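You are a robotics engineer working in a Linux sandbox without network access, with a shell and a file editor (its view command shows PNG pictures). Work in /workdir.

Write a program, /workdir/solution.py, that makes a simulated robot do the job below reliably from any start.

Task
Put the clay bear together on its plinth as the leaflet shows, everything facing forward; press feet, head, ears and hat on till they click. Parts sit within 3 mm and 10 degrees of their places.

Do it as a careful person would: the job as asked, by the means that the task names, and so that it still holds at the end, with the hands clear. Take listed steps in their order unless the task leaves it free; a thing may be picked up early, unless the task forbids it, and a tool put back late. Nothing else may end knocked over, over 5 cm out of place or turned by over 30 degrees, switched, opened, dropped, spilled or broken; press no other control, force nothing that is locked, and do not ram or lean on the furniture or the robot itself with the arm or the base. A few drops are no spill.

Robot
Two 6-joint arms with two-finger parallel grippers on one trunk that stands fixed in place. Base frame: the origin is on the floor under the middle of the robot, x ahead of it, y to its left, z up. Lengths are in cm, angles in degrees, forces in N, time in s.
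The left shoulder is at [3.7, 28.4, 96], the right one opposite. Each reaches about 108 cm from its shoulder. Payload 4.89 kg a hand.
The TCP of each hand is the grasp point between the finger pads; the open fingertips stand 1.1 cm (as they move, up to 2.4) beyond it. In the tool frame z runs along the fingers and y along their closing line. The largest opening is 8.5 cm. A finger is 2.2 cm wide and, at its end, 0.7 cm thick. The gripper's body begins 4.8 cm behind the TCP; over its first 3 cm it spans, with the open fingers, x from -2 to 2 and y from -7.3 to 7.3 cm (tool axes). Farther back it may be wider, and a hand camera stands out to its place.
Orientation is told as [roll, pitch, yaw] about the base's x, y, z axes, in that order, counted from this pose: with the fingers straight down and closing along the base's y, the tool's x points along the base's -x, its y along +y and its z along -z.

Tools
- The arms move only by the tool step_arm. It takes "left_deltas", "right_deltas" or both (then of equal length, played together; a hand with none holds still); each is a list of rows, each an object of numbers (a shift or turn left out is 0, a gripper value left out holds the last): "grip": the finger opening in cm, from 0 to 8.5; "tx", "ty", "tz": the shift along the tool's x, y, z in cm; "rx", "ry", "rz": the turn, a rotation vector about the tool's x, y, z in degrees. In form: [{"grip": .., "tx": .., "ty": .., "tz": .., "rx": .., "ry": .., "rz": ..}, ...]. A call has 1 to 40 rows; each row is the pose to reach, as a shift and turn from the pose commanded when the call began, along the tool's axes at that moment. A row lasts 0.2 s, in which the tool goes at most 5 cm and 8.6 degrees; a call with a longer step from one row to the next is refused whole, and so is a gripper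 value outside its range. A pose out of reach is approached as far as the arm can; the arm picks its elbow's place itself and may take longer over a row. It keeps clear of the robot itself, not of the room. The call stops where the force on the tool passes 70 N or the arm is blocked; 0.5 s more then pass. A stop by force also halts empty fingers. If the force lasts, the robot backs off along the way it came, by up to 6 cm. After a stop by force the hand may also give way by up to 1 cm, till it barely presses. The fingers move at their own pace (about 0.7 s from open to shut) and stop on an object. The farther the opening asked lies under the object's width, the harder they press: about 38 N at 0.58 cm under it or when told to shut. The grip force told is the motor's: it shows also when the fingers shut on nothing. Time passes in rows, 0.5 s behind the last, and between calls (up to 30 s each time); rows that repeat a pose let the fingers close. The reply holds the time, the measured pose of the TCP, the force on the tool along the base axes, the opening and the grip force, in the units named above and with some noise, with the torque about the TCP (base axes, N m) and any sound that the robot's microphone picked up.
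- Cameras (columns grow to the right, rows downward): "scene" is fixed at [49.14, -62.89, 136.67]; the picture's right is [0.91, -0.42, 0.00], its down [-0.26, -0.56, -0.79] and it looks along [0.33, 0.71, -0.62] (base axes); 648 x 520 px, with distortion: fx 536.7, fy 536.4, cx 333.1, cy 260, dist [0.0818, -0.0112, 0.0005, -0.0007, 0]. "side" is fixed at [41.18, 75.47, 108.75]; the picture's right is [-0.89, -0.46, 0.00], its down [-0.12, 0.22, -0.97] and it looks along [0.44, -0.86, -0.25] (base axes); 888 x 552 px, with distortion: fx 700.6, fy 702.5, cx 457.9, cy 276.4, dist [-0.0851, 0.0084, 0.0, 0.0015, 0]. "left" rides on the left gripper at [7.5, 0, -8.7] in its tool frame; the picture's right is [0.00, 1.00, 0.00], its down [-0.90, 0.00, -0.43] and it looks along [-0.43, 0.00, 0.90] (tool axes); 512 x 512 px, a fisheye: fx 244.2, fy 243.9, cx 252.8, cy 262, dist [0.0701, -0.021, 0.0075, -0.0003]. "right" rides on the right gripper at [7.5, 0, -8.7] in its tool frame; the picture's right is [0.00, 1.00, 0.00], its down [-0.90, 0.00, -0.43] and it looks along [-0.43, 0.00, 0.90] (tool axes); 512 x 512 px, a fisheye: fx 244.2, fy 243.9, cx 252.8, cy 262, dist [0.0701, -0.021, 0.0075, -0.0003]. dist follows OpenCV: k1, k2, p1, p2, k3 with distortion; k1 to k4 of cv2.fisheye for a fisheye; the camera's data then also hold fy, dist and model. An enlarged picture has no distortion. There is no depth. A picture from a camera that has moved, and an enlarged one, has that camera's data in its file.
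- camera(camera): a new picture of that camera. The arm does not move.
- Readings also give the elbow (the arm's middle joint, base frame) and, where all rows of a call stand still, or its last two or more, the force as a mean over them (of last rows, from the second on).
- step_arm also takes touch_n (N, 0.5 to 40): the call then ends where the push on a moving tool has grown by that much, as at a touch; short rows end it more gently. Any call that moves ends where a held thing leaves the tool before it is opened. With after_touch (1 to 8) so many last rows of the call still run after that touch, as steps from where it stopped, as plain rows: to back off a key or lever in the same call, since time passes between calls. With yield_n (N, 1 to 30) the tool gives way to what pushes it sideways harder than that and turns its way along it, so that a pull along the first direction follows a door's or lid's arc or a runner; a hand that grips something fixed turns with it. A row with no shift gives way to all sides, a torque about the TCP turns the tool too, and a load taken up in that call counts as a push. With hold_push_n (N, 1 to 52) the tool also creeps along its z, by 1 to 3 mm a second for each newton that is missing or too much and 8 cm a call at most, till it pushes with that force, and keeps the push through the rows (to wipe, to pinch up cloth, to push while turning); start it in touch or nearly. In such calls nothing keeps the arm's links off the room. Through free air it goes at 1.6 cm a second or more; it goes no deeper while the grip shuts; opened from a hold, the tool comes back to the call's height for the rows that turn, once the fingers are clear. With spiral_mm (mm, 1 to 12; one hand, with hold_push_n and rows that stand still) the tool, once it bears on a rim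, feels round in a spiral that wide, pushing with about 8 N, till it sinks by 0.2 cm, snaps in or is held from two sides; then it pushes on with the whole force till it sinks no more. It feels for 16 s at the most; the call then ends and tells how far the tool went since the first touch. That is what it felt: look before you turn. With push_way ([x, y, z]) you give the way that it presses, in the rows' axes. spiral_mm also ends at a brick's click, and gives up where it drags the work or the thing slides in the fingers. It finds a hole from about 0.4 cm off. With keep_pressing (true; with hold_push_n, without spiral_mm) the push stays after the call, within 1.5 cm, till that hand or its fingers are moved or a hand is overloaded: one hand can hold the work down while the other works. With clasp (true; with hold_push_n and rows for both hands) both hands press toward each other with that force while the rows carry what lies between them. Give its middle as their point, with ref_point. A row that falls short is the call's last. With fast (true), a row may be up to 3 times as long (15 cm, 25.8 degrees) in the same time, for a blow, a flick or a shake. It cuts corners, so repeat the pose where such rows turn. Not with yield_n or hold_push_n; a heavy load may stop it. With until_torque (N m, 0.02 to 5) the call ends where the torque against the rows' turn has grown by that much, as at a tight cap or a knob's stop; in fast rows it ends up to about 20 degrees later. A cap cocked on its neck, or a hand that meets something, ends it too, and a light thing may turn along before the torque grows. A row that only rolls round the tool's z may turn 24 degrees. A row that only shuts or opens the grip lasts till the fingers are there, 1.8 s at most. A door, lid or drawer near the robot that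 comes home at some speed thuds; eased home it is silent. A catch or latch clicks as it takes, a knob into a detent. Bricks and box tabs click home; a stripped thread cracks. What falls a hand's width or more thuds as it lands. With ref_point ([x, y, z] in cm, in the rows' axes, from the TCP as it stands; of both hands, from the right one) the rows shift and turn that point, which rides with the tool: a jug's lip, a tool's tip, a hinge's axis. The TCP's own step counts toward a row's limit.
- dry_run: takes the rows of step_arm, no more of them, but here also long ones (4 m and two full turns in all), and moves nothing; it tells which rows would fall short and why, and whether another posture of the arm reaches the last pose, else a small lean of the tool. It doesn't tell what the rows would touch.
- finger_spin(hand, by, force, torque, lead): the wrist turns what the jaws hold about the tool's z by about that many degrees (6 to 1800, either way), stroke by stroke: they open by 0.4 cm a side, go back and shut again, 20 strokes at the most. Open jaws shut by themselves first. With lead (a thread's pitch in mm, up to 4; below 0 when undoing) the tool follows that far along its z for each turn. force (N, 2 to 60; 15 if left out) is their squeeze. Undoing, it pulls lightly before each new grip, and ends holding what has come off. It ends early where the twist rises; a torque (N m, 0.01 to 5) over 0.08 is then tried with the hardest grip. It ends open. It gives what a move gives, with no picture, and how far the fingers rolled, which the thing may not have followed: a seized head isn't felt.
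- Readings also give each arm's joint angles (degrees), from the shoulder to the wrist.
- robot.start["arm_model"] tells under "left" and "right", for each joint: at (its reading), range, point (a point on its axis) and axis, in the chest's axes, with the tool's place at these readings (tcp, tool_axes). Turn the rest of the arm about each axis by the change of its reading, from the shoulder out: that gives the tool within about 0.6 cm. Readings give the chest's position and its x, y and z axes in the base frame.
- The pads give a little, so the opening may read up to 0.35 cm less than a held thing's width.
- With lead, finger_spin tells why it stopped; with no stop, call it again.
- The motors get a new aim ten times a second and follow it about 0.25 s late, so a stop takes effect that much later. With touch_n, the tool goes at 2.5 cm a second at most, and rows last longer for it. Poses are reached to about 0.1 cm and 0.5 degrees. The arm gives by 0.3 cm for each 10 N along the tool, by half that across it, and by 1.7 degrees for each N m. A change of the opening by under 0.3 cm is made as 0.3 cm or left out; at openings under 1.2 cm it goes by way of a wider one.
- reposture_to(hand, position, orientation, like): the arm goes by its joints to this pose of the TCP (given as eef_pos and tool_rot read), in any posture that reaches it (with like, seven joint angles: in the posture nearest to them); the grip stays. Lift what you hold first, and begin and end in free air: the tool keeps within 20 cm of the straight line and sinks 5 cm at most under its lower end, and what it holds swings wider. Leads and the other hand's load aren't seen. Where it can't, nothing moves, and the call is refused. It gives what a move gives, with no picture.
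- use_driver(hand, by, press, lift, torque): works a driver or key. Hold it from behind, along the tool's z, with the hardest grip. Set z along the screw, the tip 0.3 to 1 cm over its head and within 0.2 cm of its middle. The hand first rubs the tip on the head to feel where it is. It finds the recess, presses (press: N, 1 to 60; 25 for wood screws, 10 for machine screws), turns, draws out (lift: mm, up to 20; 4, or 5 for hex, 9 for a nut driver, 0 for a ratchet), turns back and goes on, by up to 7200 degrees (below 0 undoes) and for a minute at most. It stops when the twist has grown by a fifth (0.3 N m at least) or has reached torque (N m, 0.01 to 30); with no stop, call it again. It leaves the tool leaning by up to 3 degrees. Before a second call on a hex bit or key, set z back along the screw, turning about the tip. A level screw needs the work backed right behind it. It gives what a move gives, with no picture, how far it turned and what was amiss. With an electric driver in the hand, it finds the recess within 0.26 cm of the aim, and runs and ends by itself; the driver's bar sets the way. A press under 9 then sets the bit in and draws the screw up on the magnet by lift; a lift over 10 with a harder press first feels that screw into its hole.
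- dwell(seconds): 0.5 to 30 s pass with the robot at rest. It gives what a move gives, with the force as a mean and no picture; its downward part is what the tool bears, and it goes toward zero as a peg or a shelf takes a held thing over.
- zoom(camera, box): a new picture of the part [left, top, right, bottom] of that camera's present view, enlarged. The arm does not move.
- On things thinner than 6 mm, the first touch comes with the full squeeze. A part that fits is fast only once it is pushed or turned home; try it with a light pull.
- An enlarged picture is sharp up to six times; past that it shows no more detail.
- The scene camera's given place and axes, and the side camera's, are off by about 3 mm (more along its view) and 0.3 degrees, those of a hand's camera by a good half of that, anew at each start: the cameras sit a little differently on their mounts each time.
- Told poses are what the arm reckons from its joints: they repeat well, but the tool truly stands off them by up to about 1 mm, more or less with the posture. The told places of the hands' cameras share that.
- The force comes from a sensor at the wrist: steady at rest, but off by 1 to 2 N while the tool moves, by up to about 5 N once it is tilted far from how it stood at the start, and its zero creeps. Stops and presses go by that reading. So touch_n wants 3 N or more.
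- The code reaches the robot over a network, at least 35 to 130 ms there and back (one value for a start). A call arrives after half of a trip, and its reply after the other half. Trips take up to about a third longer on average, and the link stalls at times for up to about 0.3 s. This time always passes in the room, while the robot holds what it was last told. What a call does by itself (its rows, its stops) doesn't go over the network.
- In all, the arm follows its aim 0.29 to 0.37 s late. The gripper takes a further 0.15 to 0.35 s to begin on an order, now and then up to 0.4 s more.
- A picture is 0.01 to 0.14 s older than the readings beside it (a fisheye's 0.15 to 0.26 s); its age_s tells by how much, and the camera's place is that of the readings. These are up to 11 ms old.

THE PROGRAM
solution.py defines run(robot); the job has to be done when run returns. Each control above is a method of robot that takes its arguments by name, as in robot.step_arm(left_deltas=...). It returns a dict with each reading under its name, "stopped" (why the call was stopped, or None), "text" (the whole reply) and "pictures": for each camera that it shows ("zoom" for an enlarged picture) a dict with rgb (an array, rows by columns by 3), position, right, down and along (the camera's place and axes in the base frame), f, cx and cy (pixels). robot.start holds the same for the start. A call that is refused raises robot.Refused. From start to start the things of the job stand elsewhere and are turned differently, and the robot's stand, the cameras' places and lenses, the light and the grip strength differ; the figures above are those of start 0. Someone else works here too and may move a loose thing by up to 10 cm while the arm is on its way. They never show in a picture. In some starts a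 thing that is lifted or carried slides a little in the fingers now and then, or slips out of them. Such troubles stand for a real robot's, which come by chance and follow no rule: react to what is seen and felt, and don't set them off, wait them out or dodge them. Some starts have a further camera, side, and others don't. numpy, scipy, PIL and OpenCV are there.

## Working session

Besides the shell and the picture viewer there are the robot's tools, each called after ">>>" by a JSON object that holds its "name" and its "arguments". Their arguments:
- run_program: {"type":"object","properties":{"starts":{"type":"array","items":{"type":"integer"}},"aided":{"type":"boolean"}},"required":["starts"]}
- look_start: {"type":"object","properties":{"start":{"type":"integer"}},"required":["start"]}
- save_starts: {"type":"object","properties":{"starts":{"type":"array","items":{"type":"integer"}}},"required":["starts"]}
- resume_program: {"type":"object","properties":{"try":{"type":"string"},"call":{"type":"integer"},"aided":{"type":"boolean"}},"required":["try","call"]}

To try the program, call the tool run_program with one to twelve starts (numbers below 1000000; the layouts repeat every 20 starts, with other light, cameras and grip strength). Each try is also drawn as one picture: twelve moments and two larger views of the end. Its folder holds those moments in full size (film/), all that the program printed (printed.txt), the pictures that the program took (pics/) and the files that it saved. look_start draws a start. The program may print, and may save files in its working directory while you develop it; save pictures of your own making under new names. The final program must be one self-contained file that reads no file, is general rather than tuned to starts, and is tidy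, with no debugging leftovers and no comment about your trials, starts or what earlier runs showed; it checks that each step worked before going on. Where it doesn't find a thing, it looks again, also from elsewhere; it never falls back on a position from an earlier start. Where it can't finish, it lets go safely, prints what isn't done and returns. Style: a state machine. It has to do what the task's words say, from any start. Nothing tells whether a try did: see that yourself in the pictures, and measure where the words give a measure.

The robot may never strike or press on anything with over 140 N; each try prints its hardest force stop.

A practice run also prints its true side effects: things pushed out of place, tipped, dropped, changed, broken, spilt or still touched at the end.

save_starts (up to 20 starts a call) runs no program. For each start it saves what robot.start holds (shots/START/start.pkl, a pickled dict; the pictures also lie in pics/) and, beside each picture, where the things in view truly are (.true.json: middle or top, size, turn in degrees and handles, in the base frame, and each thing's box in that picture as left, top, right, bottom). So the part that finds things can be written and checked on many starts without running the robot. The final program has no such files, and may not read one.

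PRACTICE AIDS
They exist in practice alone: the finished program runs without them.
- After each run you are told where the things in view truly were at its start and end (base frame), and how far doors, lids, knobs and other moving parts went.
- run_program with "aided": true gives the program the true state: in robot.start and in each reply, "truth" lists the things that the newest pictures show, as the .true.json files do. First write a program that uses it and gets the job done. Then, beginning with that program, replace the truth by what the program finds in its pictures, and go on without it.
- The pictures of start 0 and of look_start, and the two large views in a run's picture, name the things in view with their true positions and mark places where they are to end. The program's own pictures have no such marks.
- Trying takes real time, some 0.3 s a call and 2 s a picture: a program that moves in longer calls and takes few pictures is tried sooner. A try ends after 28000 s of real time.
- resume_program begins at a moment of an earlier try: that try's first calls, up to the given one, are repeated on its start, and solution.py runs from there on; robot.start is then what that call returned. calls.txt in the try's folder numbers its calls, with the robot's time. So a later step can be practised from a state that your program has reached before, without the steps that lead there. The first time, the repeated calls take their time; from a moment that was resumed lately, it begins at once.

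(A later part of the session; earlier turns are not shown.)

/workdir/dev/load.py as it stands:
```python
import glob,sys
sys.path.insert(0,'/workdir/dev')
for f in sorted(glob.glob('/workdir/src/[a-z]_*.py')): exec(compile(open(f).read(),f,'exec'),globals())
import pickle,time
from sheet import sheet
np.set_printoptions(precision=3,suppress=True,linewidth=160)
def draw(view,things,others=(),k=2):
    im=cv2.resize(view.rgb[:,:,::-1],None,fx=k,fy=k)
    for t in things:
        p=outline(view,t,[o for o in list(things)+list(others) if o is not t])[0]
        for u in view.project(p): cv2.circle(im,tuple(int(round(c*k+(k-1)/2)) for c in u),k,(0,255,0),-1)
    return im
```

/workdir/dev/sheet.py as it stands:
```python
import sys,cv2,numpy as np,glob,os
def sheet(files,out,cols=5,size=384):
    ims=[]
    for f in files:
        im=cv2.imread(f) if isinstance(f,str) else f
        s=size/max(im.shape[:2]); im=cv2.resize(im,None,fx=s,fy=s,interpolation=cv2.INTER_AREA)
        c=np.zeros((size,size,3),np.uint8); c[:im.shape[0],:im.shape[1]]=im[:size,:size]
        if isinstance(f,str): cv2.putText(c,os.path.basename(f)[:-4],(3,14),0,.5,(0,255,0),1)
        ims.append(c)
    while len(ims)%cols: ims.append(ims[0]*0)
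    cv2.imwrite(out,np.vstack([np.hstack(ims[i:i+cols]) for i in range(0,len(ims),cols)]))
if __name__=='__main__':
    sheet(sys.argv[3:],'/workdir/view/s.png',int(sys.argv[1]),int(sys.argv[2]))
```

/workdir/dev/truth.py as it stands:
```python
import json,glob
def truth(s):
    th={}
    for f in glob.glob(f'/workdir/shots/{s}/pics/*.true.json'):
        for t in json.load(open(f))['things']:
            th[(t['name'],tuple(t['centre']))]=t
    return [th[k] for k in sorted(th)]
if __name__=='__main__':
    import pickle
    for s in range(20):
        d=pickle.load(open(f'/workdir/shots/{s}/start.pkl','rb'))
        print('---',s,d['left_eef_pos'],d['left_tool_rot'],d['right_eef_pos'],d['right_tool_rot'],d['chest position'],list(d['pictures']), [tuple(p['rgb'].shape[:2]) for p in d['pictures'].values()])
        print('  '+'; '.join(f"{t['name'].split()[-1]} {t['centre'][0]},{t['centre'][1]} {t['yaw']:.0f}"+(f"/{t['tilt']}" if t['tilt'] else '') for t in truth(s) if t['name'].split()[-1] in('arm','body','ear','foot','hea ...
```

```bash
cd /workdir; cat src/h_planner.py; cat src/c_robot_model.py
```

```text
# ------------------------------------------------------------------- planning

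STANDOFF, LIFT, HOVER, TABLE_MARGIN = 6.0, 3.0, 1.6, 0.15
SLACK_ON_TABLE, SLACK_ON_FIGURE = 1.0, 0.5
ASIDES = np.arange(-0.9, 0.91, 0.1)


def outfit(width, held=None):
    """The hand's boxes, grown the more the farther they are from the fingertips, and one for the held part."""
    low, high = hand_boxes(width)
    grow = 0.05 * np.maximum(0, fingertip(width) - high[:, 2:] - 1)
    low, high = low - grow, high + grow
    if held:
        low, high = np.vstack([low, held.corners.min(0)]), np.vstack([high, held.corners.max(0)])
    return low, high


def lowest(T, boxes):
    """The height of the lowest corner of the boxes."""
    return T[2, 3] + np.minimum(boxes[0] * T[2, :3], boxes[1] * T[2, :3]).sum(1).min()


@dataclass
class Space:
    """The table's level, and balls that stand for the things on it."""
    level: float
    points: np.ndarray
    radii: np.ndarray

    def around(self, point, reach):
        near = np.linalg.norm(self.points - point, axis=1) - self.radii < reach
        return Space(self.level, self.points[near], self.radii[near])

    def gap(self, arm, q, boxes, most=4.0):
        """The least room between the arm in this posture and anything else."""
        T, (centres, radii) = arm.forward(q), arm.bones(q)
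        low, high = boxes
        local = (self.points - T[:3, 3]) @ T[:3, :3]
        near = np.maximum(low.min(0) - local, local - high.max(0)).max(1) < most + self.radii
        outside = np.maximum(low - local[near, None], local[near, None] - high).clip(0)
        tall = self.points[:, 2] + self.radii + most > (centres[:, 2] - radii).min()
        return min(lowest(T, boxes) - self.level, (centres[:, 2] - radii).min() - self.level - 1,
                   (np.linalg.norm(outside, axis=2) - self.radii[near, None]).min(initial=most),
                   (cdist(self.points[tall], centres) - self.radii[tall, None] - radii - 1).min(initial=most))

    def headway(self, T, boxes, most=3.0):
        """How far the hand, coming along its fingers, may go past this pose, for each of the shifts aside."""
        low, high = boxes
        local, radii = (self.points - T[:3, 3]) @ T[:3, :3], self.radii[:, None]
        across = np.maximum(low[:, 1] - local[:, 1:2], local[:, 1:2] - high[:, 1]).clip(0)
        i, k = np.nonzero((across < radii) & (local[:, 2:] - radii < high[:, 2] + most)
                          & (local[:, 2:] + radii > low[:, 2] - STANDOFF)
                          & (local[:, :1] + radii > low[:, 0] - 1) & (local[:, :1] - radii < high[:, 0] + 1))
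        x = local[i, :1] - ASIDES
        inside = radii[i] ** 2 - across[i, k, None] ** 2 - np.maximum(low[k, :1] - x, x - high[k, :1]).clip(0) ** 2
        room = np.where(inside > 0, local[i, 2:] - high[k, 2:] - np.sqrt(inside.clip(0)), most).min(0, initial=most)
        above = lowest(T, boxes) + ASIDES * T[2, 0] - self.level - TABLE_MARGIN
        return np.minimum(room, above / max(-T[2, 2], 1e-3))


class Grip:
    """One way of turning the hand to a part, with the fingertips level with the middle of what they should cover."""

    def __init__(self, kind, rank, closing, width, heights, swing):
        along = turn(closing, swing) @ -Z
        contacts = np.outer(heights, Z)
        self.kind, self.rank, self.width = kind, rank, width
        self.pose = pose(np.array([np.cross(closing, along), closing, along]).T,
                         contacts.mean(0) - fingertip(width) * along)
        self.contacts = (contacts - contacts.mean(0)) @ self.pose[:3, :3]

    def deepest(self):
        """How far the fingertips should go past that middle at most, for each of the shifts aside."""
        skin = SHAPES[self.kind].skin
        own = Space(-1e3, skin, np.full(len(skin), 0.1)).headway(self.pose, outfit(self.width + 0.35))
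        return np.minimum(own, self.contacts[:, 2].max() + 0.8)

    def cover(self, depths):
        """How well the pads lie on the part, from 0 to 1, for each of the shifts aside."""
        inside = np.minimum(PAD_HALF - abs(self.contacts[:, :1] - ASIDES), depths - self.contacts[:, 2:])
        return np.clip(inside / 0.5, 0, 1).mean(0)


GRIP_CHOICES = {kind: [Grip(kind, rank, sign * axis, width, heights, swing)
                       for rank, (axis, width, heights) in enumerate(ways)
                       for sign in (1, -1) for swing in np.arange(0, 360, 7.5)]
                for kind, ways in GRIPS.items()}


def strain(arm, T):
    """How awkward a pose is for an arm: stretched, near the wrist's dead point, or near the end of its roll."""
    q = arm.solve(T)
    if q is None:
        return np.inf
    return max(0, 45 - q[2]) / 30 + max(0, abs(q[4] - 90) - 45) / 20 + max(0, abs(q[5]) - 155) / 20


class Station:
    """A pose at which a part is taken or left, and the way along which it comes to rest there."""

    def __init__(self, at, space, way=-Z, travel=LIFT, on_figure=False):
        self.at, self.way, self.travel, self.on_figure = at, way, travel, on_figure
        self.space, self.close = space, space.around(at[:3, 3], 26)
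        self.slack = SLACK_ON_FIGURE if on_figure else SLACK_ON_TABLE
        self.depths = {}

    def lean(self, grip):
        return angle(self.at[:3, :3] @ grip.pose[:3, 2], -Z)

    def faces(self, grip):
        level = abs(self.at[2, :3] @ grip.pose[:3, 1]) < 0.3
        return level and self.lean(grip) < (100 if self.on_figure else 64)

    def cost(self, hand, grip):
        lean = self.lean(grip) / (110 if self.on_figure else 45)
        return lean ** 2 + strain(hand.arm, self.at @ grip.pose)

    def headway(self, grip):
        if grip not in self.depths:
            boxes = np.concatenate([outfit(grip.width), outfit(grip.width + self.slack)], 1)
            self.depths[grip] = self.close.headway(self.at @ grip.pose, boxes)
        return self.depths[grip]

    def allows(self, hand, grasp, width, give=0.03):
        """Whether the arm gets there with the part, and away again without it."""
        T = self.at @ grasp
        moves = [(shifted(T, -share * self.travel * self.way), width) for share in (0, 0.25, 0.5, 1)]
        moves += [(T, width + self.slack), (backed(T, STANDOFF), width + self.slack)]
        postures = [(hand.arm.solve(tool), opening) for tool, opening in moves]
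        return all(q is not None for q, _ in postures) and \
            all(self.space.gap(hand.arm, q, outfit(opening), 1) > -give for q, opening in postures)


@dataclass
class Plan:
    """Which hand takes which part, how, and where to: onto a slot, or else to another place on the table."""
    cost: float
    hand: Hand
    grasp: np.ndarray  # the pose of the tool in the part's frame
    width: float
    goal: np.ndarray  # the pose of the part when it is let go
    part: Thing = None
    slot: Slot = None
    symmetry: np.ndarray = None


def cheapest(plans):
    return min(filter(None, plans), key=lambda plan: plan.cost, default=None)


class Planner:
    """Finds grips, viewpoints and free ways."""

    def __init__(self, room, hands):
        self.room, self.hands = room, hands
        self.random = np.random.default_rng(0)
        self.caprice = 0.0  # noise on the costs, so that a grip that keeps failing is not chosen for ever
        self.own_depths = {}

    def other(self, hand):
        return without(self.hands, hand)[0]

    # Grips

    def slot_station(self, slot, space, symmetry=np.eye(4)):
        return Station(self.room.seat(slot) @ symmetry, space, self.room.way(slot), slot.travel + HOVER, True)

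    def transfer(self, kind, source, target, bound=np.inf):
        """The best plan to take a part from one station to another."""
        options = []
        for grip in GRIP_CHOICES[kind]:
            if not (source.faces(grip) and target.faces(grip)):
                continue
            costs = [0.4 * grip.rank + source.cost(hand, grip) + target.cost(hand, grip)
                     + self.caprice * self.random.random() for hand in self.hands]
            if min(costs) >= bound:
                continue
            if grip not in self.own_depths:
                self.own_depths[grip] = grip.deepest()
            depths = np.min([self.own_depths[grip], source.headway(grip), target.headway(grip)], 0)
            covers = grip.cover(depths)
            flaws = 3 * (1 - covers) + 0.3 * abs(ASIDES)
            best = flaws.argmin()
            if covers[best] > 0.25:
                grasp = grip.pose @ pose(None, (ASIDES[best], 0, depths[best]))
                options += [Plan(cost + flaws[best] + self.crossing(hand, source, target), hand, grasp, grip.width,
                                 target.at) for hand, cost in zip(self.hands, costs)]
        for plan in sorted(options, key=lambda plan: plan.cost):
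            if plan.cost < bound and all(station.allows(plan.hand, plan.grasp, plan.width)
                                         and self.spares_other(plan.hand, station.at @ plan.grasp)
                                         for station in (source, target)):
                return plan
        return None

    def crossing(self, hand, *stations):
        """The cost of reaching across to the other arm's side, and of changing arms."""
        across = sum(max(0, -hand.outward * station.at[1, 3]) for station in stations)
        return across / 60 + 0.1 * (distance(hand.pose, hand.rest) < 2)

    def spares_other(self, hand, T):
        parked = Space(0, *self.other(hand).balls(self.other(hand).rest))
        return parked.gap(hand.arm, hand.arm.solve(T), outfit(WIDEST)) > 1

    def mounting(self, part, targets, space, bound=np.inf):
        """The best plan to put a part straight onto one of the targets, or home if it is on its peg already."""
        best, lying = None, Station(part.pose, space)
        for slot, symmetry, target in targets:
            engaged = self.room.on_peg(slot, part)
            if engaged and twist(part.pose, target.at) > 50:
                continue
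            source = Station(part.pose, space, travel=0, on_figure=True) if engaged else lying
            plan = self.transfer(part.kind, source, target, bound + 10 * engaged)
            if plan:
                plan.part, plan.slot, plan.symmetry, plan.cost = part, slot, symmetry, plan.cost - 10 * engaged
                best, bound = plan, plan.cost
        return best

    def rest_poses(self, part, spot):
        """The steady poses of a part on a spot, each with the pose to let it go in: a small one rights itself."""
        for down, yaw in itertools.product(STEADY[part.kind], range(0, 360, 30)):
            lying = resting(part.kind, down, yaw, *spot, self.room.level)
            yield lying, lying.pose
            for tilt in (-24, 24) if part.kind in ("hat", "ear") and down @ Z < -0.99 else ():
                tilted = lying.at(lying.pose @ pose(turn(X, tilt)))
                yield lying, shifted(tilted.pose, (self.room.level - tilted.corners[:, 2].min()) * Z)

    def restaging(self, part, targets, space):
        """The best plan to lay a part down so that it can be mounted from there, or at least lies handier."""
        best, source = None, Station(part.pose, space)
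        for spot in self.room.free_spots(part):
            for lying, release in self.rest_poses(part, spot):
                move = self.transfer(part.kind, source, Station(release, space), best.cost if best else np.inf)
                if move:
                    onward = self.mounting(lying, targets, space, best.cost - move.cost if best else np.inf)
                    move.part = part
                    move.cost += onward.cost if onward else 20 + angle(lying.pose[:3, 2], Z) / 15 + self.random.random()
                    best = cheapest([best, move])
            if best and (best.cost < 7 or not targets):
                break
        return best

    def next_move(self):
        """Mount a part that is due; else lay it down better; else take a neighbour out of its way."""
        room, slots = self.room, self.room.due()
        parts = [part for part in room.loose if part.kind == slots[0].kind]
        spaces = {part: room.space(but=part, fine=True) for part in room.loose}
        targets = {part: [(slot, S, self.slot_station(slot, spaces[part], S))
                          for slot in slots for S in SYMMETRIES[part.kind]] for part in parts}
        plan = cheapest(self.mounting(part, targets[part], spaces[part]) for part in parts)
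        if not plan or plan.cost > 4.5:
            plan = cheapest([plan] + [self.restaging(part, targets[part], spaces[part]) for part in parts])
        neighbours = sorted(((length(other.centre - part.centre), other) for part in parts
                             for other in without(room.loose, part)), key=lambda pair: pair[0])
        for apart, other in neighbours:
            if not plan and apart < 14:
                plan = self.restaging(other, [], spaces[other])
        return plan

    def can_mount(self, hand, slot):
        """Whether the part can be mounted the way it is held now."""
        station = self.slot_station(slot, self.room.space(fine=True))
        return station.allows(hand, inverse(hand.held.pose), hand.width, give=0.079)

    def setting_down(self, hand, wish=None):
        """A pose on the table for the held part: the one wished for, or the nearest that the hand can give it."""
        load, space = hand.load(), self.room.space(fine=True)
        poses = [release for spot in self.room.free_spots(load) for _, release in self.rest_poses(load, spot)]
        poses.sort(key=lambda T: twist(T, load.pose) + distance(T, load.pose) + angle(T[:3, 2], Z))
        for height, T in itertools.product((0.4, 2), ([] if wish is None else [wish]) + poses):
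            if hand.placing(T)[2, 2] < -0.35 and \
                    Station(shifted(T, height * Z), space).allows(hand, inverse(hand.held.pose), hand.width):
                return T
        return None

    def pressing(self, part, space):
        """A hand and a pose in which its shut fingertips lie on the top of a part."""
        top = apply(part.pose, part.shape.points[:, 2].max() * Z)
        options = []
        for hand, lean, yaw in itertools.product(self.hands, (0, 10, 20), range(-150, 151, 30)):
            R = turn(Z, yaw) @ turn(Y, -lean) @ FINGERS_DOWN
            T = pose(R, top - fingertip(0) * R[:, 2])
            options.append((strain(hand.arm, shifted(T, LIFT * Z)) + lean / 10 + abs(yaw) / 200, hand, T))
        for cost, hand, T in sorted(options, key=lambda option: option[0]):
            if cost < np.inf and Station(shifted(T, -0.15 * Z), space, on_figure=True).allows(hand, np.eye(4), 0):
                return hand, T
        return None, None

    # Viewpoints

    def is_free(self, hand, T, space, width, room=0.6):
        q = hand.arm.solve(T)
        return q is not None and space.gap(hand.arm, q, outfit(width, hand.held)) > room and self.spares_other(hand, T)

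    def viewpoints(self, hands, point, bearings, lean, reach, but=()):
        """Hands and poses from which a point is in free view, looking along these bearings."""
        space = self.room.space()
        others = [thing for thing in self.room.things() if length(thing.centre - point) > 1 and thing.kind not in but]
        for yaw, farther, hand in itertools.product(bearings, (0, 5, 10), hands):
            R = turn(Z, yaw) @ turn(Y, -lean) @ FINGERS_DOWN
            T = pose(R, point - (reach + farther) * R @ turn(Y, -15) @ Z - R @ LENS[:3, 3])
            if self.is_free(hand, T, space, WIDEST, 1.5) and hand.aimed(T).sees(point[None], others)[0]:
                yield hand, T

    def sighting(self, hand, slot):
        """A pose near the slot from which the camera sees the peg and its parent past the held part."""
        parent, way, space = self.room.part(slot.parent), self.room.way(slot), self.room.space()
        entry = shifted(hand.placing(self.room.seat(slot)), -slot.travel * way)
        points, tip = apply(parent.pose, parent.shape.sparse), apply(parent.pose, slot.tip)
        options = []
        for up, back, aside, inward in itertools.product((2, 4), (0, 3, 6), (0, 3, 6), (0, 4)):
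            T = shifted(backed(entry, back), -up * way - aside * entry[:3, 0] - inward * X)
            if self.is_free(hand, T, space, hand.width, 0.8):
                view = hand.aimed(T)
                halo = tip + 0.7 * np.vstack([np.eye(3), -np.eye(3)])
                clear = view.sees((tip - 0.1 * way)[None], self.room.figure())[0]
                options.append((clear + view.sees(halo).mean() + view.sees(points).mean()
                                - 0.04 * distance(T, entry), T))
        return max(options, key=lambda option: option[0], default=(0, None))[1]

    # Ways

    def passable(self, hand, corners, space, boxes):
        """Whether the arm keeps clear on its way through these postures.  It may be tight at the two ends."""
        arm = hand.arm
        counts = [int(sum(sweep(arm, a, b) * (1, 0.3)) / 0.7) + 1 for a, b in zip(corners, corners[1:])]
        path = np.vstack([np.linspace(a, b, n, endpoint=False) for a, b, n in zip(corners, corners[1:], counts)])
        first, last, i = space.gap(arm, corners[0], boxes), space.gap(arm, corners[-1], boxes), 1
        while i < len(path):
            need = min(1.0, first - 0.15 + 0.15 * max(0, i - 5), last - 0.15 + 0.15 * max(0, len(path) - i - 5))
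            gap = space.gap(arm, path[i], boxes)
            if gap < need:
                return False
            i += max(1, int((gap - 1) / 0.7))
        return True

    def route(self, hand, goal, width):
        """The poses, one a row, of a free way to the goal that keeps low but above any loose part."""
        arm, here, other = hand.arm, hand.pose, self.other(hand)
        space = self.room.space(arms=[other.balls(other.pose)])
        boxes = np.concatenate([outfit(hand.width, hand.held), outfit(width)], 1)
        if arm.solve(goal) is None:
            return None

        def raised(T, height):
            return shifted(T, max(0, space.level + height - lowest(T, boxes)) * Z)

        def detours():
            if distance(here, goal) < 14:
                yield []
            for height in (7, 10, 13, 16, 20, 26):
                yield [raised(here, height), raised(goal, height)]
                yield [raised(backed(here, 4), height), raised(backed(goal, 4), height)]
            for spread in np.linspace(3, 16, 150):
                ends = [raised(backed(T, self.random.uniform(0, 6)), self.random.uniform(5, 20)) for T in (here, goal)]
                yield [shifted(T, spread * self.random.normal((-0.5, 0, 0.3), (0.6, 0.8, 0.4))) for T in ends]

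        for vias in detours():
            corners = [arm.solve(T, strict=False) for T in (here, *vias, goal)]
            if any(q is None for q in corners):
                continue
            corners[1:-1] = [np.clip(q, *arm.limits.T) for q in corners[1:-1]]
            if self.passable(hand, corners, space, boxes):
                return [T for a, b in zip(corners, corners[1:]) for T in rows_between(arm, a, b)]
        return None


def sweep(arm, a, b):
    """A bound on how far the tool goes (cm) and turns (degrees) between two postures."""
    poses = [arm.forward(q) for q in np.linspace(a, b, 7)]
    return 6 * np.max([(distance(A, B), twist(A, B)) for A, B in zip(poses, poses[1:])], 0)


def rows_between(arm, a, b):
    """The poses from one posture to another, slowing down into the last."""
    n = int(max(*sweep(arm, a, b) / (3.0, 6.5), abs(a - b).max() / 7) + 0.98)
    return [arm.forward(a + (b - a) * share) for share in np.r_[np.arange(1, n) / n, 1 - 0.3 / n, 1, 1]] if n else []


# ------------------------------------------------------- the robot's own build

FINGERS_DOWN = np.diag([-1.0, 1.0, -1.0])
LENS = pose(turn(Y, -25.49) @ np.array([[0, -1, 0], [1, 0, 0], [0, 0, 1.0]]), (7.5, 0, -8.73))
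WIDEST, PAD_HALF, PAD_LENGTH = 8.5, 1.1, 3.75


def fingertip(width):
    """How far the fingertips stand beyond the TCP at this opening."""
    return float(np.sqrt(5.7 ** 2 - (width / 2 - 0.57) ** 2) - 3.26)


def hand_boxes(width):
    """The hand as boxes in the tool frame: low and high corners.  The first four are the fingers."""
    h, tip = width / 2, fingertip(width)
    root = tip - PAD_LENGTH
    paired = [(PAD_HALF, h, h + 0.7, root, tip),
              (0.75, h + 0.7, h + 1.35, root, tip - 0.6),
              (1.5, h, h + 3.3, tip - 5.6, root),
              (1.95, min(h, 0.4 + 0.6 * h), min(h + 4.6, 7.5), -4.8, max(tip - 4.6, -4.7))]
    boxes = [((-x, min(s * y0, s * y1), z0), (x, max(s * y0, s * y1), z1))
             for x, y0, y1, z0, z1 in paired for s in (-1, 1)]
    boxes += [((-2, -7.4, -9.4), (2, 7.4, -4.8)), ((-3.8, -3.8, -30), (3.8, 3.8, -10)),
              ((-5.5, -1.5, -12.2), (-2, 1.5, -8.3)), ((3.7, -1.5, -12.9), (9.9, 1.5, -8.3))]
    return np.array(boxes).transpose(1, 0, 2)


def tool_pose(reading, side):
    roll, pitch, yaw = reading[side + "_tool_rot"]
    return pose(turn(Z, yaw) @ turn(Y, pitch) @ turn(X, roll) @ FINGERS_DOWN, reading[side + "_eef_pos"])


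class Kinematics:
    """One arm with its elbow up and its wrist unflipped.  The right arm is the left one mirrored."""

    def __init__(self, start, side):
        model = start["arm_model"][side]
        used = [0, 1, 3, 4, 5, 6]
        self.mirror = np.array([1, 1 if side == "left" else -1, 1.0])
        p = (np.array(model["point"])[used] + start["chest position"]) * self.mirror
        tcp = (np.array(model["tcp"]) + start["chest position"]) * self.mirror
        across, axis5, axis6 = (np.array(model["axis"][i]) * self.mirror for i in (1, 5, 6))
        wrist = p[5] + axis6 * ((p[4] - p[5]) @ axis6)
        flat = np.eye(3) - np.outer(across, across)
        self.base = p[0]
        self.upper, self.fore = length(flat @ (p[2] - p[0])), length(flat @ (p[3] - p[2]))
        self.aside = abs((wrist - p[0]) @ across)
        self.link, self.tool = abs((wrist - p[4]) @ axis5), length(tcp - wrist)
        self.limits = np.array(model["range"], float)[used] + [
            (5, -5), (5, -5), (12, -8), (5, -5), (0, 0), (4, -4)]
        self.limits[4] = (14, 164)

    def frames(self, q):
        """The elbow, the forearm's end, the two wrist centres and the tool's axes, for the left arm."""
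        R1 = turn(Z, -q[0])
        elbow = self.base + self.upper * (R1 @ turn(Y, q[1]))[:, 2]
        end = elbow + self.fore * (R1 @ turn(Y, q[1] + q[2]))[:, 2]
        R4 = R1 @ turn(Y, q[1] + q[2] - q[3])
        first = end - self.aside * R1[:, 1]
        R = R4 @ turn(X, q[4] - 90) @ turn(Z, q[5]) @ FINGERS_DOWN
        return elbow, end, first, first + self.link * R4[:, 0], R

    def forward(self, q):
        *_, wrist, R = self.frames(q)
        return pose(self.mirror[:, None] * R * self.mirror, (wrist + self.tool * R[:, 2]) * self.mirror)

    def bones(self, q):
        """The forearm and the wrist housings as balls: centres and radii."""
        elbow, end, first, wrist, _ = self.frames(q)
        rods = [(elbow, end, 7, 5.5), (end, first, 4, 5.0), (first - 0.2 * (wrist - first), wrist, 4, 4.6)]
        centres = np.vstack([np.linspace(a, b, n) for a, b, n, _ in rods]) * self.mirror
        return centres, np.concatenate([np.full(n, r) for _, _, n, r in rods])

    def solve(self, T, strict=True):
        """The joint angles for a pose of the tool, or None when it is out of reach."""
        R = self.mirror[:, None] * T[:3, :3] * self.mirror
        wrist = T[:3, 3] * self.mirror - self.tool * R[:, 2] - self.base
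        far = np.hypot(wrist[0], wrist[1])
        if far < self.aside + 5:
            return None
        q1 = -bearing(wrist) - np.degrees(np.arcsin(self.aside / far))
        R1 = turn(Z, -q1)
        way = R1.T @ R[:, 2]
        q5 = 90 + np.degrees(np.arcsin(np.clip(way[1], -1, 1)))
        pitch = np.degrees(np.arctan2(-way[0], -way[2]))
        R4 = R1 @ turn(Y, pitch)
        q6 = bearing(((R4 @ turn(X, q5 - 90)).T @ R @ FINGERS_DOWN)[:, 0])
        out, _, up = R1.T @ (wrist - self.link * R4[:, 0])
        bend = (out ** 2 + up ** 2 - self.upper ** 2 - self.fore ** 2) / (2 * self.upper * self.fore)
        if strict and abs(bend) > 1:
            return None
        q3 = np.arccos(np.clip(bend, -1, 1))
        q2 = np.degrees(np.arctan2(out, up) - np.arctan2(self.fore * np.sin(q3), self.upper + self.fore * np.cos(q3)))
        q = np.array([q1, q2, np.degrees(q3), q2 + np.degrees(q3) - pitch, q5, q6])
        if strict and ((q < self.limits[:, 0]) | (q > self.limits[:, 1])).any():
            return None
        return q
```

```bash
cd /workdir; cat dev/log.py | head -150; cat dev/pr.sh dev/sum.sh; cat dev/p1.py
```

```text
# ===== development logging only
import pickle, time, traceback, sys
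_LOG = dict(views=[], fits=[], n=0, t0=time.time())
def _show(T): return f"{np.round(T[:3,3],2).tolist()} r{np.round(np.degrees(rotation_vector(T)),1).tolist()}"
def _vid(view):
    for i, (rgb, _) in enumerate(_LOG['views']):
        if rgb is view.rgb: return i
    return -1
_view = Hand.view
def _hview(self, reply, name):
    v = _view(self, reply, name); d = {k: x for k, x in v.__dict__.items() if k not in ('cache', 'rgb', 'held')}
    d['held'] = [(t.kind, t.pose) for t in v.held]; d['side'] = self.side; d['truth'] = _LOG.get('truth'); d['state'] = _LOG.get('state'); d['png'] = cv2.imencode('.jpg', v.rgb[:, :, ::-1], [1, 97, cv2.IMWRITE_JPEG_SAMPLING_FACTOR, cv2.IMWRITE_JPEG_SAMPLING_FACTOR_444])[1]
    _LOG['views'].append((v.rgb, d)); return v
Hand.view = _hview
_fit = fit
def _err(f):
    T = [t for t in _LOG.get('truth') or [] if t['name'].split()[-1] == f.kind]
    if not T: return ''
    t = min(T, key=lambda t: length(f.centre - t['centre'])); return f"ERR {np.round(f.centre - t['centre'], 2).tolist()} y{t['yaw']:.0f}t{t['tilt']}"
def fit(thing, views, prior, others=(), reaches=COARSE, riders=()):
    f, a = _fit(thing, views, prior, others, reaches, riders); who = sys._getframe(1).f_code.co_name
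    if who not in ('rate', '<listcomp>'):
        who2 = sys._getframe(2).f_code.co_name; ids = [_vid(v) for v in views]; P = lambda L: [(t.kind, t.pose) for t in L]
        _LOG['fits'].append(dict(who=who, kind=thing.kind, start=thing.pose, end=f.pose, a=a, views=ids, cams=[v.camera for v in views], held=[P(v.held) for v in views], prior=prior, others=P(others), riders=P(riders), reaches=reaches))
        d = f.centre - thing.centre; r = np.degrees(rotation_vector(f.pose @ inverse(thing.pose)))
        if who == 'feel_hold': A = views[0].tool[:3, :3]; d, r = d @ A, r @ A
        line = f"    #{len(_LOG['fits'])-1} {who2 if who == '<genexpr>' else who} {thing.kind} v{ids} a={a:.2f} d={np.round(d,2).tolist()} r={np.round(r,1).tolist()} yaw {bearing(f.pose[:3,0]):.1f} {_err(f)}"
        if who == 'feel_hold': _LOG.setdefault('hold', []).append((a, line))
        elif who != 'plinth_yaws': print(line)
    return f, a
_identify = identify
def identify(views, colour, at, level, known):
    t = _identify(views, colour, at, level, known)
    print(f"    identify {colour} {np.round(at,1).tolist()} v{[_vid(v) for v in views]} ->", t and (t.kind, bool(t.sure), np.round(t.centre, 1).tolist(), np.round(-t.pose[2, :3], 1).tolist(), round(bearing(t.pose[:3, 0])))); return t
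_send = Hand.send
def _hsend(self, rows, **o):
    out = _send(self, rows, **o); r = self.readings; _LOG['n'] += 1
    want = None
    print(f"    {self.side[0]} {len(rows)} rows {o or ''} t={r['t']} p={r[self.side+'_eef_pos']} F={r[self.side+'_wrist_force']} w={self.width} sq={r[self.side+'_finger_force']}", (out or '')[:75], _LOG.pop('extra', '')); return out
Hand.send = _hsend
class _Spy:
    def __init__(s, r): s._r = r
    def __getattr__(s, k): return getattr(s._r, k)
    def zoom(s, **k):
        r = s._r.zoom(**k); t = r.get('truth'); _LOG['truth'] = t.get('things') if isinstance(t, dict) else t; return r
    def step_arm(s, **k):
        r = s._r.step_arm(**k)
        e = {a: str(b)[:110] for a, b in r.items() if a not in ('text', 'pictures', 'truth', 'stopped', 't', 'stops so far') and not a.startswith(('left_', 'right_', 'chest', 'stopped in', 'left joints', 'right joints')) and 'joints allow' not in a}
        if e: _LOG['extra'] = e
        return r
_feel = Job.feel_hold
def _jfeel(self, hand, view):
    _LOG['hold'] = []; old = hand.load()
    try: return _feel(self, hand, view)
    finally:
        H = _LOG['hold']; print(H[0][1])
        if len(H) > 1: print(f"      searched {len(H)}: best {max(H[1:])[1].strip()} net {np.round((hand.load().centre - old.centre) @ hand.pose[:3, :3], 2).tolist()}")
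Job.feel_hold = _jfeel
_depth = Job.depth
def _jdepth(self):
    d = _depth(self); m = self.room.misfit(self.plan.slot, self.plan.hand.load())
    if sys._getframe(1).f_code.co_name in ('insert', 'press'): print(f"      depth {d:.2f} to_go {m[0]:.2f} beside {m[1]:.2f} turned {m[2]:.1f}")
    return d
Job.depth = _jdepth
_judge = Job.judge
def _jjudge(self, slot, part):
    print('      judge', slot.name, part and np.round(self.room.misfit(slot, part), 2).tolist()); return _judge(self, slot, part)
Job.judge = _jjudge
def _wrap(name):
    f = getattr(Job, name)
    def g(self):
        _LOG['state'] = name; print(f"[{name}] real {time.time()-_LOG['t0']:.0f}s"); out = f(self); p = self.plan
        if name == 'choose' and out is State.APPROACH:
            G = p.part.pose @ p.grasp
            print(f"  PLAN {p.slot.name if p.slot else 'restage '+p.part.kind} {p.hand.side} from {np.round(p.part.centre,1).tolist()} cost {p.cost:.1f} w {p.width} lean {angle(G[:3,2],-Z):.0f}/{angle((p.goal@p.grasp)[:3,2],-Z):.0f} tip {np.round(apply(p.grasp,fingertip(p.width)*Z),2).tolist()}")
        if name == 'calibrate': print('  level', round(self.room.level, 3), [_show(h.mount) for h in self.hands])
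        return out
    setattr(Job, name, g)
for _s in State:
    if _s is not State.DONE: _wrap(_s.name.lower())
def run(robot):
    job = Job(_Spy(robot))
    try: job.run()
    except Exception: traceback.print_exc(file=sys.stdout)
    pickle.dump(([d for _, d in _LOG['views']], _LOG['fits']), open('log.pkl', 'wb'))
    print('END troubles', job.troubles, 'mounted', len(job.room.mounted), 'real', round(time.time() - _LOG['t0']))
#!/bin/bash
# pr.sh RUN FROM TO [all]
sed -n "$2,$3p" /workdir/runs/$1*/printed.txt | sed -e 's/stopped in row \([0-9]*\) (\(left\|right\) hand): the force on the tool changed by as m.\{0,12\}/TOUCH\1/' -e 's/^ *//' -e 's/, /,/g' -e "s/{'touch_n': \([0-9]*\)}/T\1/" -e 's/ rows / /' -e 's/ t=[0-9.]*//' -e 's/-\?0\.0\([],]\)/0\1/g' -e 's/\([[,=-]\)0\./\1./g' -e 's/ real [0-9]*s//' | { [ -n "$4" ] && cat || grep -v "^[lr] [0-9]*  p=.*[0-9] *$\|^\["; } | cut -c1-170
#!/bin/bash
for r in "$@"; do echo "== $(basename $(ls -d /workdir/runs/$r*))"; grep -n "^[a-z_]*: \|END\|mm short\|restage\|Traceback\|Error\|Not done\|searched" /workdir/runs/$r*/printed.txt | sed -e 's/ cost.*//' -e 's/searched.*net/searched net/' | cut -c1-110 | head -${N:-25}; done
exec(open('/workdir/dev/load.py').read())
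from truth import truth
import json
class FakeRobot:
    def __init__(s,n): s.start=pickle.load(open(f'/workdir/shots/{n}/start.pkl','rb'))
def true_thing(t):
    k=t['name'].split()[-1]
    if k=='ear': return resting('ear',Y,0,0,0,73.5).at(pose(turn(Z,t['yaw']+180)@turn(X,-90),np.array(t['centre'])-turn(Z,t['yaw']+180)@turn(X,-90)@SHAPES[k].centre))
    if k=='hat': return resting('hat',HAT_FLANK,t['yaw'],*t['centre'][:2],73.5)
    return resting(k,-Z,t['yaw'],*t['centre'][:2],73.5)
PL={2:(76.8,1),7:(81.8,11),18:(76.8,-4)}
def setup(n):
    r=FakeRobot(n); rd=dict(r.start); H=[Hand(r,s,rd) for s in('left','right')]; room=Room(); room.level=73.5
    T=truth(n); p=[t['centre'][:2] for t in T if 'plinth' in t['name']] or [PL[n]]
    room.plinth=Thing('plinth',pose(turn(Z,-90),(*p[0],73.5)))
    room.loose=[true_thing(t) for t in T if t['name'].split()[-1] in COLOURS and t['centre'][1]>-50]
    V=[View(r.start['pictures'][k],np.eye(4),tool_pose(r.start,k),8.5) for k in('left','right')]
    room.leaflets=find_leaflets(V,73.5); room.ground=[t.centre for t in room.loose+[room.plinth]]
    for h in H: put(h,h.rest,8.5)
    return room,H
def put(h,T,w=None):
    h.readings[h.side+'_eef_pos']=T[:3,3].tolist(); h.readings[h.side+'_tool_rot']=Rotation.from_matrix(T[:3,:3]@FINGERS_DOWN).as_euler('xyz',degrees=True).tolist()
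    if w is not None: h.readings[h.side+'_width']=w
def play(room,H,say=print):
    P=Planner(room,H); moves=0
    while room.due() and moves<22:
        t=time.time(); p=P.next_move(); t1=time.time(); moves+=1
        if not p: say('  NO PLAN',room.due()[0].name); return False,moves
        h=p.hand; o=P.other(h); put(o,o.rest,8.5); G=p.part.pose@p.grasp
        r1=P.route(h,backed(G,STANDOFF),p.width+1); put(h,shifted(G,LIFT*Z),p.width); room.loose.remove(p.part)
        if p.slot:
            h.held=p.part.at(inverse(p.grasp)@inverse(p.symmetry)); S=P.sighting(h,p.slot); T=h.placing(room.seat(p.slot)); ok=P.can_mount(h,p.slot)
            r2=S is not None and P.route(h,S,p.width)
            if S is not None: put(h,S)
            r3=P.route(h,shifted(T,-(p.slot.travel+HOVER)*room.way(p.slot)),p.width)
            room.mounted[p.slot.name]=inverse(room.plinth.pose)@room.seat(p.slot)
        else:
            h.held=p.part.at(inverse(p.grasp)); T=h.placing(p.goal); r2=r3=P.route(h,shifted(T,LIFT*Z),p.width); room.loose.append(settled(p.part.at(p.goal),73.5)); S=T; ok=True
        h.held=None; put(h,backed(T,STANDOFF),p.width+.5)
        tip=apply(p.grasp,fingertip(p.width)*Z)
        say(f"  {p.slot.name if p.slot else 'RESTAGE '+p.part.kind:12s} {h.side:5s} c={p.cost:.1f} w={p.width} lean {angle(G[:3,2],-Z):.0f}/{angle(T[:3,2],-Z):.0f} tip {tip.round(2)} cam_z {T[2,0]:.1f} q {h.arm.solve(G).round()[[2,4,5]]} {h.arm.solve(T).round()[[2,4,5]]} rows {[len(r) if r else 'FAIL' for r in (r1,r2,r3)]} {'' if ok else 'CANT'} {t1-t:.1f}s {time.time()-t1:.1f}s")
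    return not room.due(),moves
if __name__=='__main__':
    for n in map(int,sys.argv[1:]):
        room,H=setup(n); print('start',n,room.plinth.pose[:2,3],[(l.pose[:2,3].round(1).tolist(),round(bearing(l.pose[:3,0]))) for l in room.leaflets]); play(room,H)
```

```bash
cd /workdir; grep -n "PLAN\|is on\|^[a-z_]*: " runs/010_start3/printed.txt | sed -n 10,60p | cut -c1-150; echo; grep -n "PLAN\|is on\|^[a-z_]*: " runs/010_start2/printed.txt | tail -12| cut -c1-150; cat dev/lv.py
```

```text
246:the left arm is on
248:  PLAN collar right from [54.6, -26.2, 73.8] cost 0.5 w 4.2 lean 0/0 tip [0.0, 0.0, 0.15]
279:the collar is on
281:  PLAN head right from [75.2, -19.9, 76.0] cost 0.0 w 4.6 lean 0/0 tip [0.0, 0.0, 1.4]
321:the head is on
323:  PLAN left ear right from [67.9, -10.6, 74.1] cost 2.8 w 1.97 lean 7/82 tip [0.0, 0.38, 1.86]
402:  PLAN left ear right from [62.8, -15.9, 74.1] cost 2.8 w 1.97 lean 7/82 tip [0.0, 0.38, 1.86]
482:  PLAN left ear right from [62.8, -15.9, 74.1] cost 2.8 w 1.97 lean 8/82 tip [0.0, 0.38, 1.86]
560:  PLAN right ear left from [62.7, -16.0, 74.1] cost 3.3 w 1.97 lean 8/82 tip [0.0, 0.38, 1.86]
632:  PLAN left ear left from [76.0, -12.2, 74.1] cost 3.5 w 1.97 lean 7/83 tip [0.0, 0.38, 1.86]
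716:  PLAN right ear right from [68.7, -17.9, 74.1] cost 3.3 w 1.97 lean 7/83 tip [0.0, 0.38, 1.86]
739:align: the plinth is not in sight
765:  PLAN left ear right from [56.7, 12.1, 74.1] cost 3.3 w 1.97 lean 7/82 tip [0.0, 0.38, 1.86]
787:align: the plinth is not in sight
813:  PLAN right ear right from [68.7, -17.9, 74.1] cost 3.7 w 1.97 lean 8/82 tip [0.0, 0.35, 1.86]
844:align: the plinth is not in sight
866:  PLAN right ear left from [68.7, 20.0, 74.1] cost 2.9 w 1.97 lean 7/82 tip [0.0, 0.37, 1.86]
884:  PLAN left ear left from [56.7, 12.1, 74.1] cost 3.0 w 1.97 lean 7/82 tip [0.0, 0.36, 1.86]
965:  PLAN right ear left from [68.7, 20.0, 74.1] cost 4.3 w 1.97 lean 8/83 tip [0.0, 0.38, 1.86]
1045:  PLAN left ear left from [58.7, -12.0, 74.1] cost 3.4 w 1.97 lean 7/82 tip [0.0, 0.38, 1.86]
1126:  PLAN right ear right from [68.7, -18.1, 74.1] cost 3.8 w 1.97 lean 7/83 tip [0.0, 0.38, 1.86]
1149:align: the plinth is not in sight
1170:  PLAN restage ear left from [56.6, 12.0, 74.1] cost 3.6 w 1.97 lean 53/14 tip [0.0, -0.37, 0.16]
1187:  PLAN left ear left from [68.7, 34.0, 74.4] cost 0.6 w 1.34 lean 8/7 tip [-0.09, 0.0, 0.29]
1202:align: the ear is not to be made out in the fingers
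1229:  PLAN right ear left from [56.8, 12.0, 74.4] cost 0.7 w 1.34 lean 15/15 tip [-0.36, 0.0, 0.44]
1246:align: the ear is not to be made out in the fingers
1270:  PLAN left ear right from [56.7, 12.1, 74.4] cost 1.5 w 1.34 lean 15/15 tip [-0.46, 0.0, 0.46]
1288:align: the ear is not to be made out in the fingers
1321:  PLAN left ear right from [68.7, -18.2, 74.4] cost 1.1 w 1.34 lean 15/15 tip [0.46, 0.0, 0.45]
1362:the left ear is on
1364:  PLAN right ear left from [68.6, 20.1, 74.1] cost 2.9 w 1.97 lean 7/82 tip [0.0, 0.37, 1.86]
1415:the right ear is on
1417:  PLAN restage hat right from [62.4, -29.8, 74.1] cost 3.4 w 1.8 lean 19/59 tip [0.0, 0.39, 1.0]
1436:  PLAN hat right from [66.8, -26.0, 75.2] cost 0.3 w 1.8 lean 0/1 tip [0.0, -0.0, 0.15]
1471:the hat is on

273:the collar is on
275:  PLAN head right from [66.6, -29.4, 76.1] cost 0.1 w 4.6 lean 8/7 tip [-0.2, 0.0, 1.42]
308:the head is on
310:  PLAN left ear right from [70.1, -21.3, 74.1] cost 2.8 w 1.97 lean 7/83 tip [0.0, 0.38, 1.86]
344:align: the plinth is not in sight
366:  PLAN right ear left from [65.8, 0.6, 74.1] cost 2.8 w 1.97 lean 7/82 tip [0.0, 0.38, 1.86]
410:the right ear is on
412:  PLAN left ear right from [63.8, 11.1, 74.1] cost 3.1 w 1.97 lean 7/82 tip [0.0, 0.38, 1.86]
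449:the left ear is on
451:  PLAN restage hat right from [71.3, -9.1, 74.2] cost 3.6 w 1.8 lean 57/21 tip [0.0, -0.01, 0.2]
468:  PLAN hat right from [67.9, -11.5, 75.3] cost 0.8 w 1.8 lean 0/1 tip [0.0, -0.0, 0.15]
504:the hat is on
# helpers to load a run's log
exec(open('/workdir/dev/load.py').read())
def load_run(n):
    d=glob.glob(f'/workdir/runs/{n}*')[0]; vs,fits=pickle.load(open(d+'/log.pkl','rb')); return vs,fits
def mkview(d,cam=None,held=None):
    v=View.__new__(View); v.__dict__.update({k:x for k,x in d.items() if k not in('png','held')}); v.cache={}
    v.rgb=cv2.imdecode(d['png'],1)[:,:,::-1].copy(); v.held=[Thing(k,T) for k,T in (d['held'] if held is None else held)]
    if cam is not None: v.camera=cam
    return v
def show_fits(vs,fits,ids,cols=3,size=500):
    fs=[]
    for i in ids:
        f=fits[i]; v=mkview(vs[f['views'][-1]],f['cams'][-1],f['held'][-1]); t=Thing(f['kind'],f['end'])
        R=[Thing(k,f['end']@inverse(f['start'])@T) for k,T in f['riders']]
        im=draw(v,[t]+R,[Thing(k,T) for k,T in f['others']],k=1); cv2.putText(im,f"#{i} {f['kind']} a={f['a']:.2f}",(5,25),0,0.8,(255,255,0),2)
        cv2.imwrite(f'/workdir/view/_f{i}.png',im); fs.append(f'/workdir/view/_f{i}.png')
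    import subprocess; subprocess.run(['python3','/workdir/dev/sheet.py',str(cols),str(size)]+fs)
if __name__=='__main__' and len(sys.argv)>2 and sys.argv[0].endswith('lv.py'):
    vs,fits=load_run(sys.argv[1]); show_fits(vs,fits,[int(a) for a in sys.argv[2:]])
```

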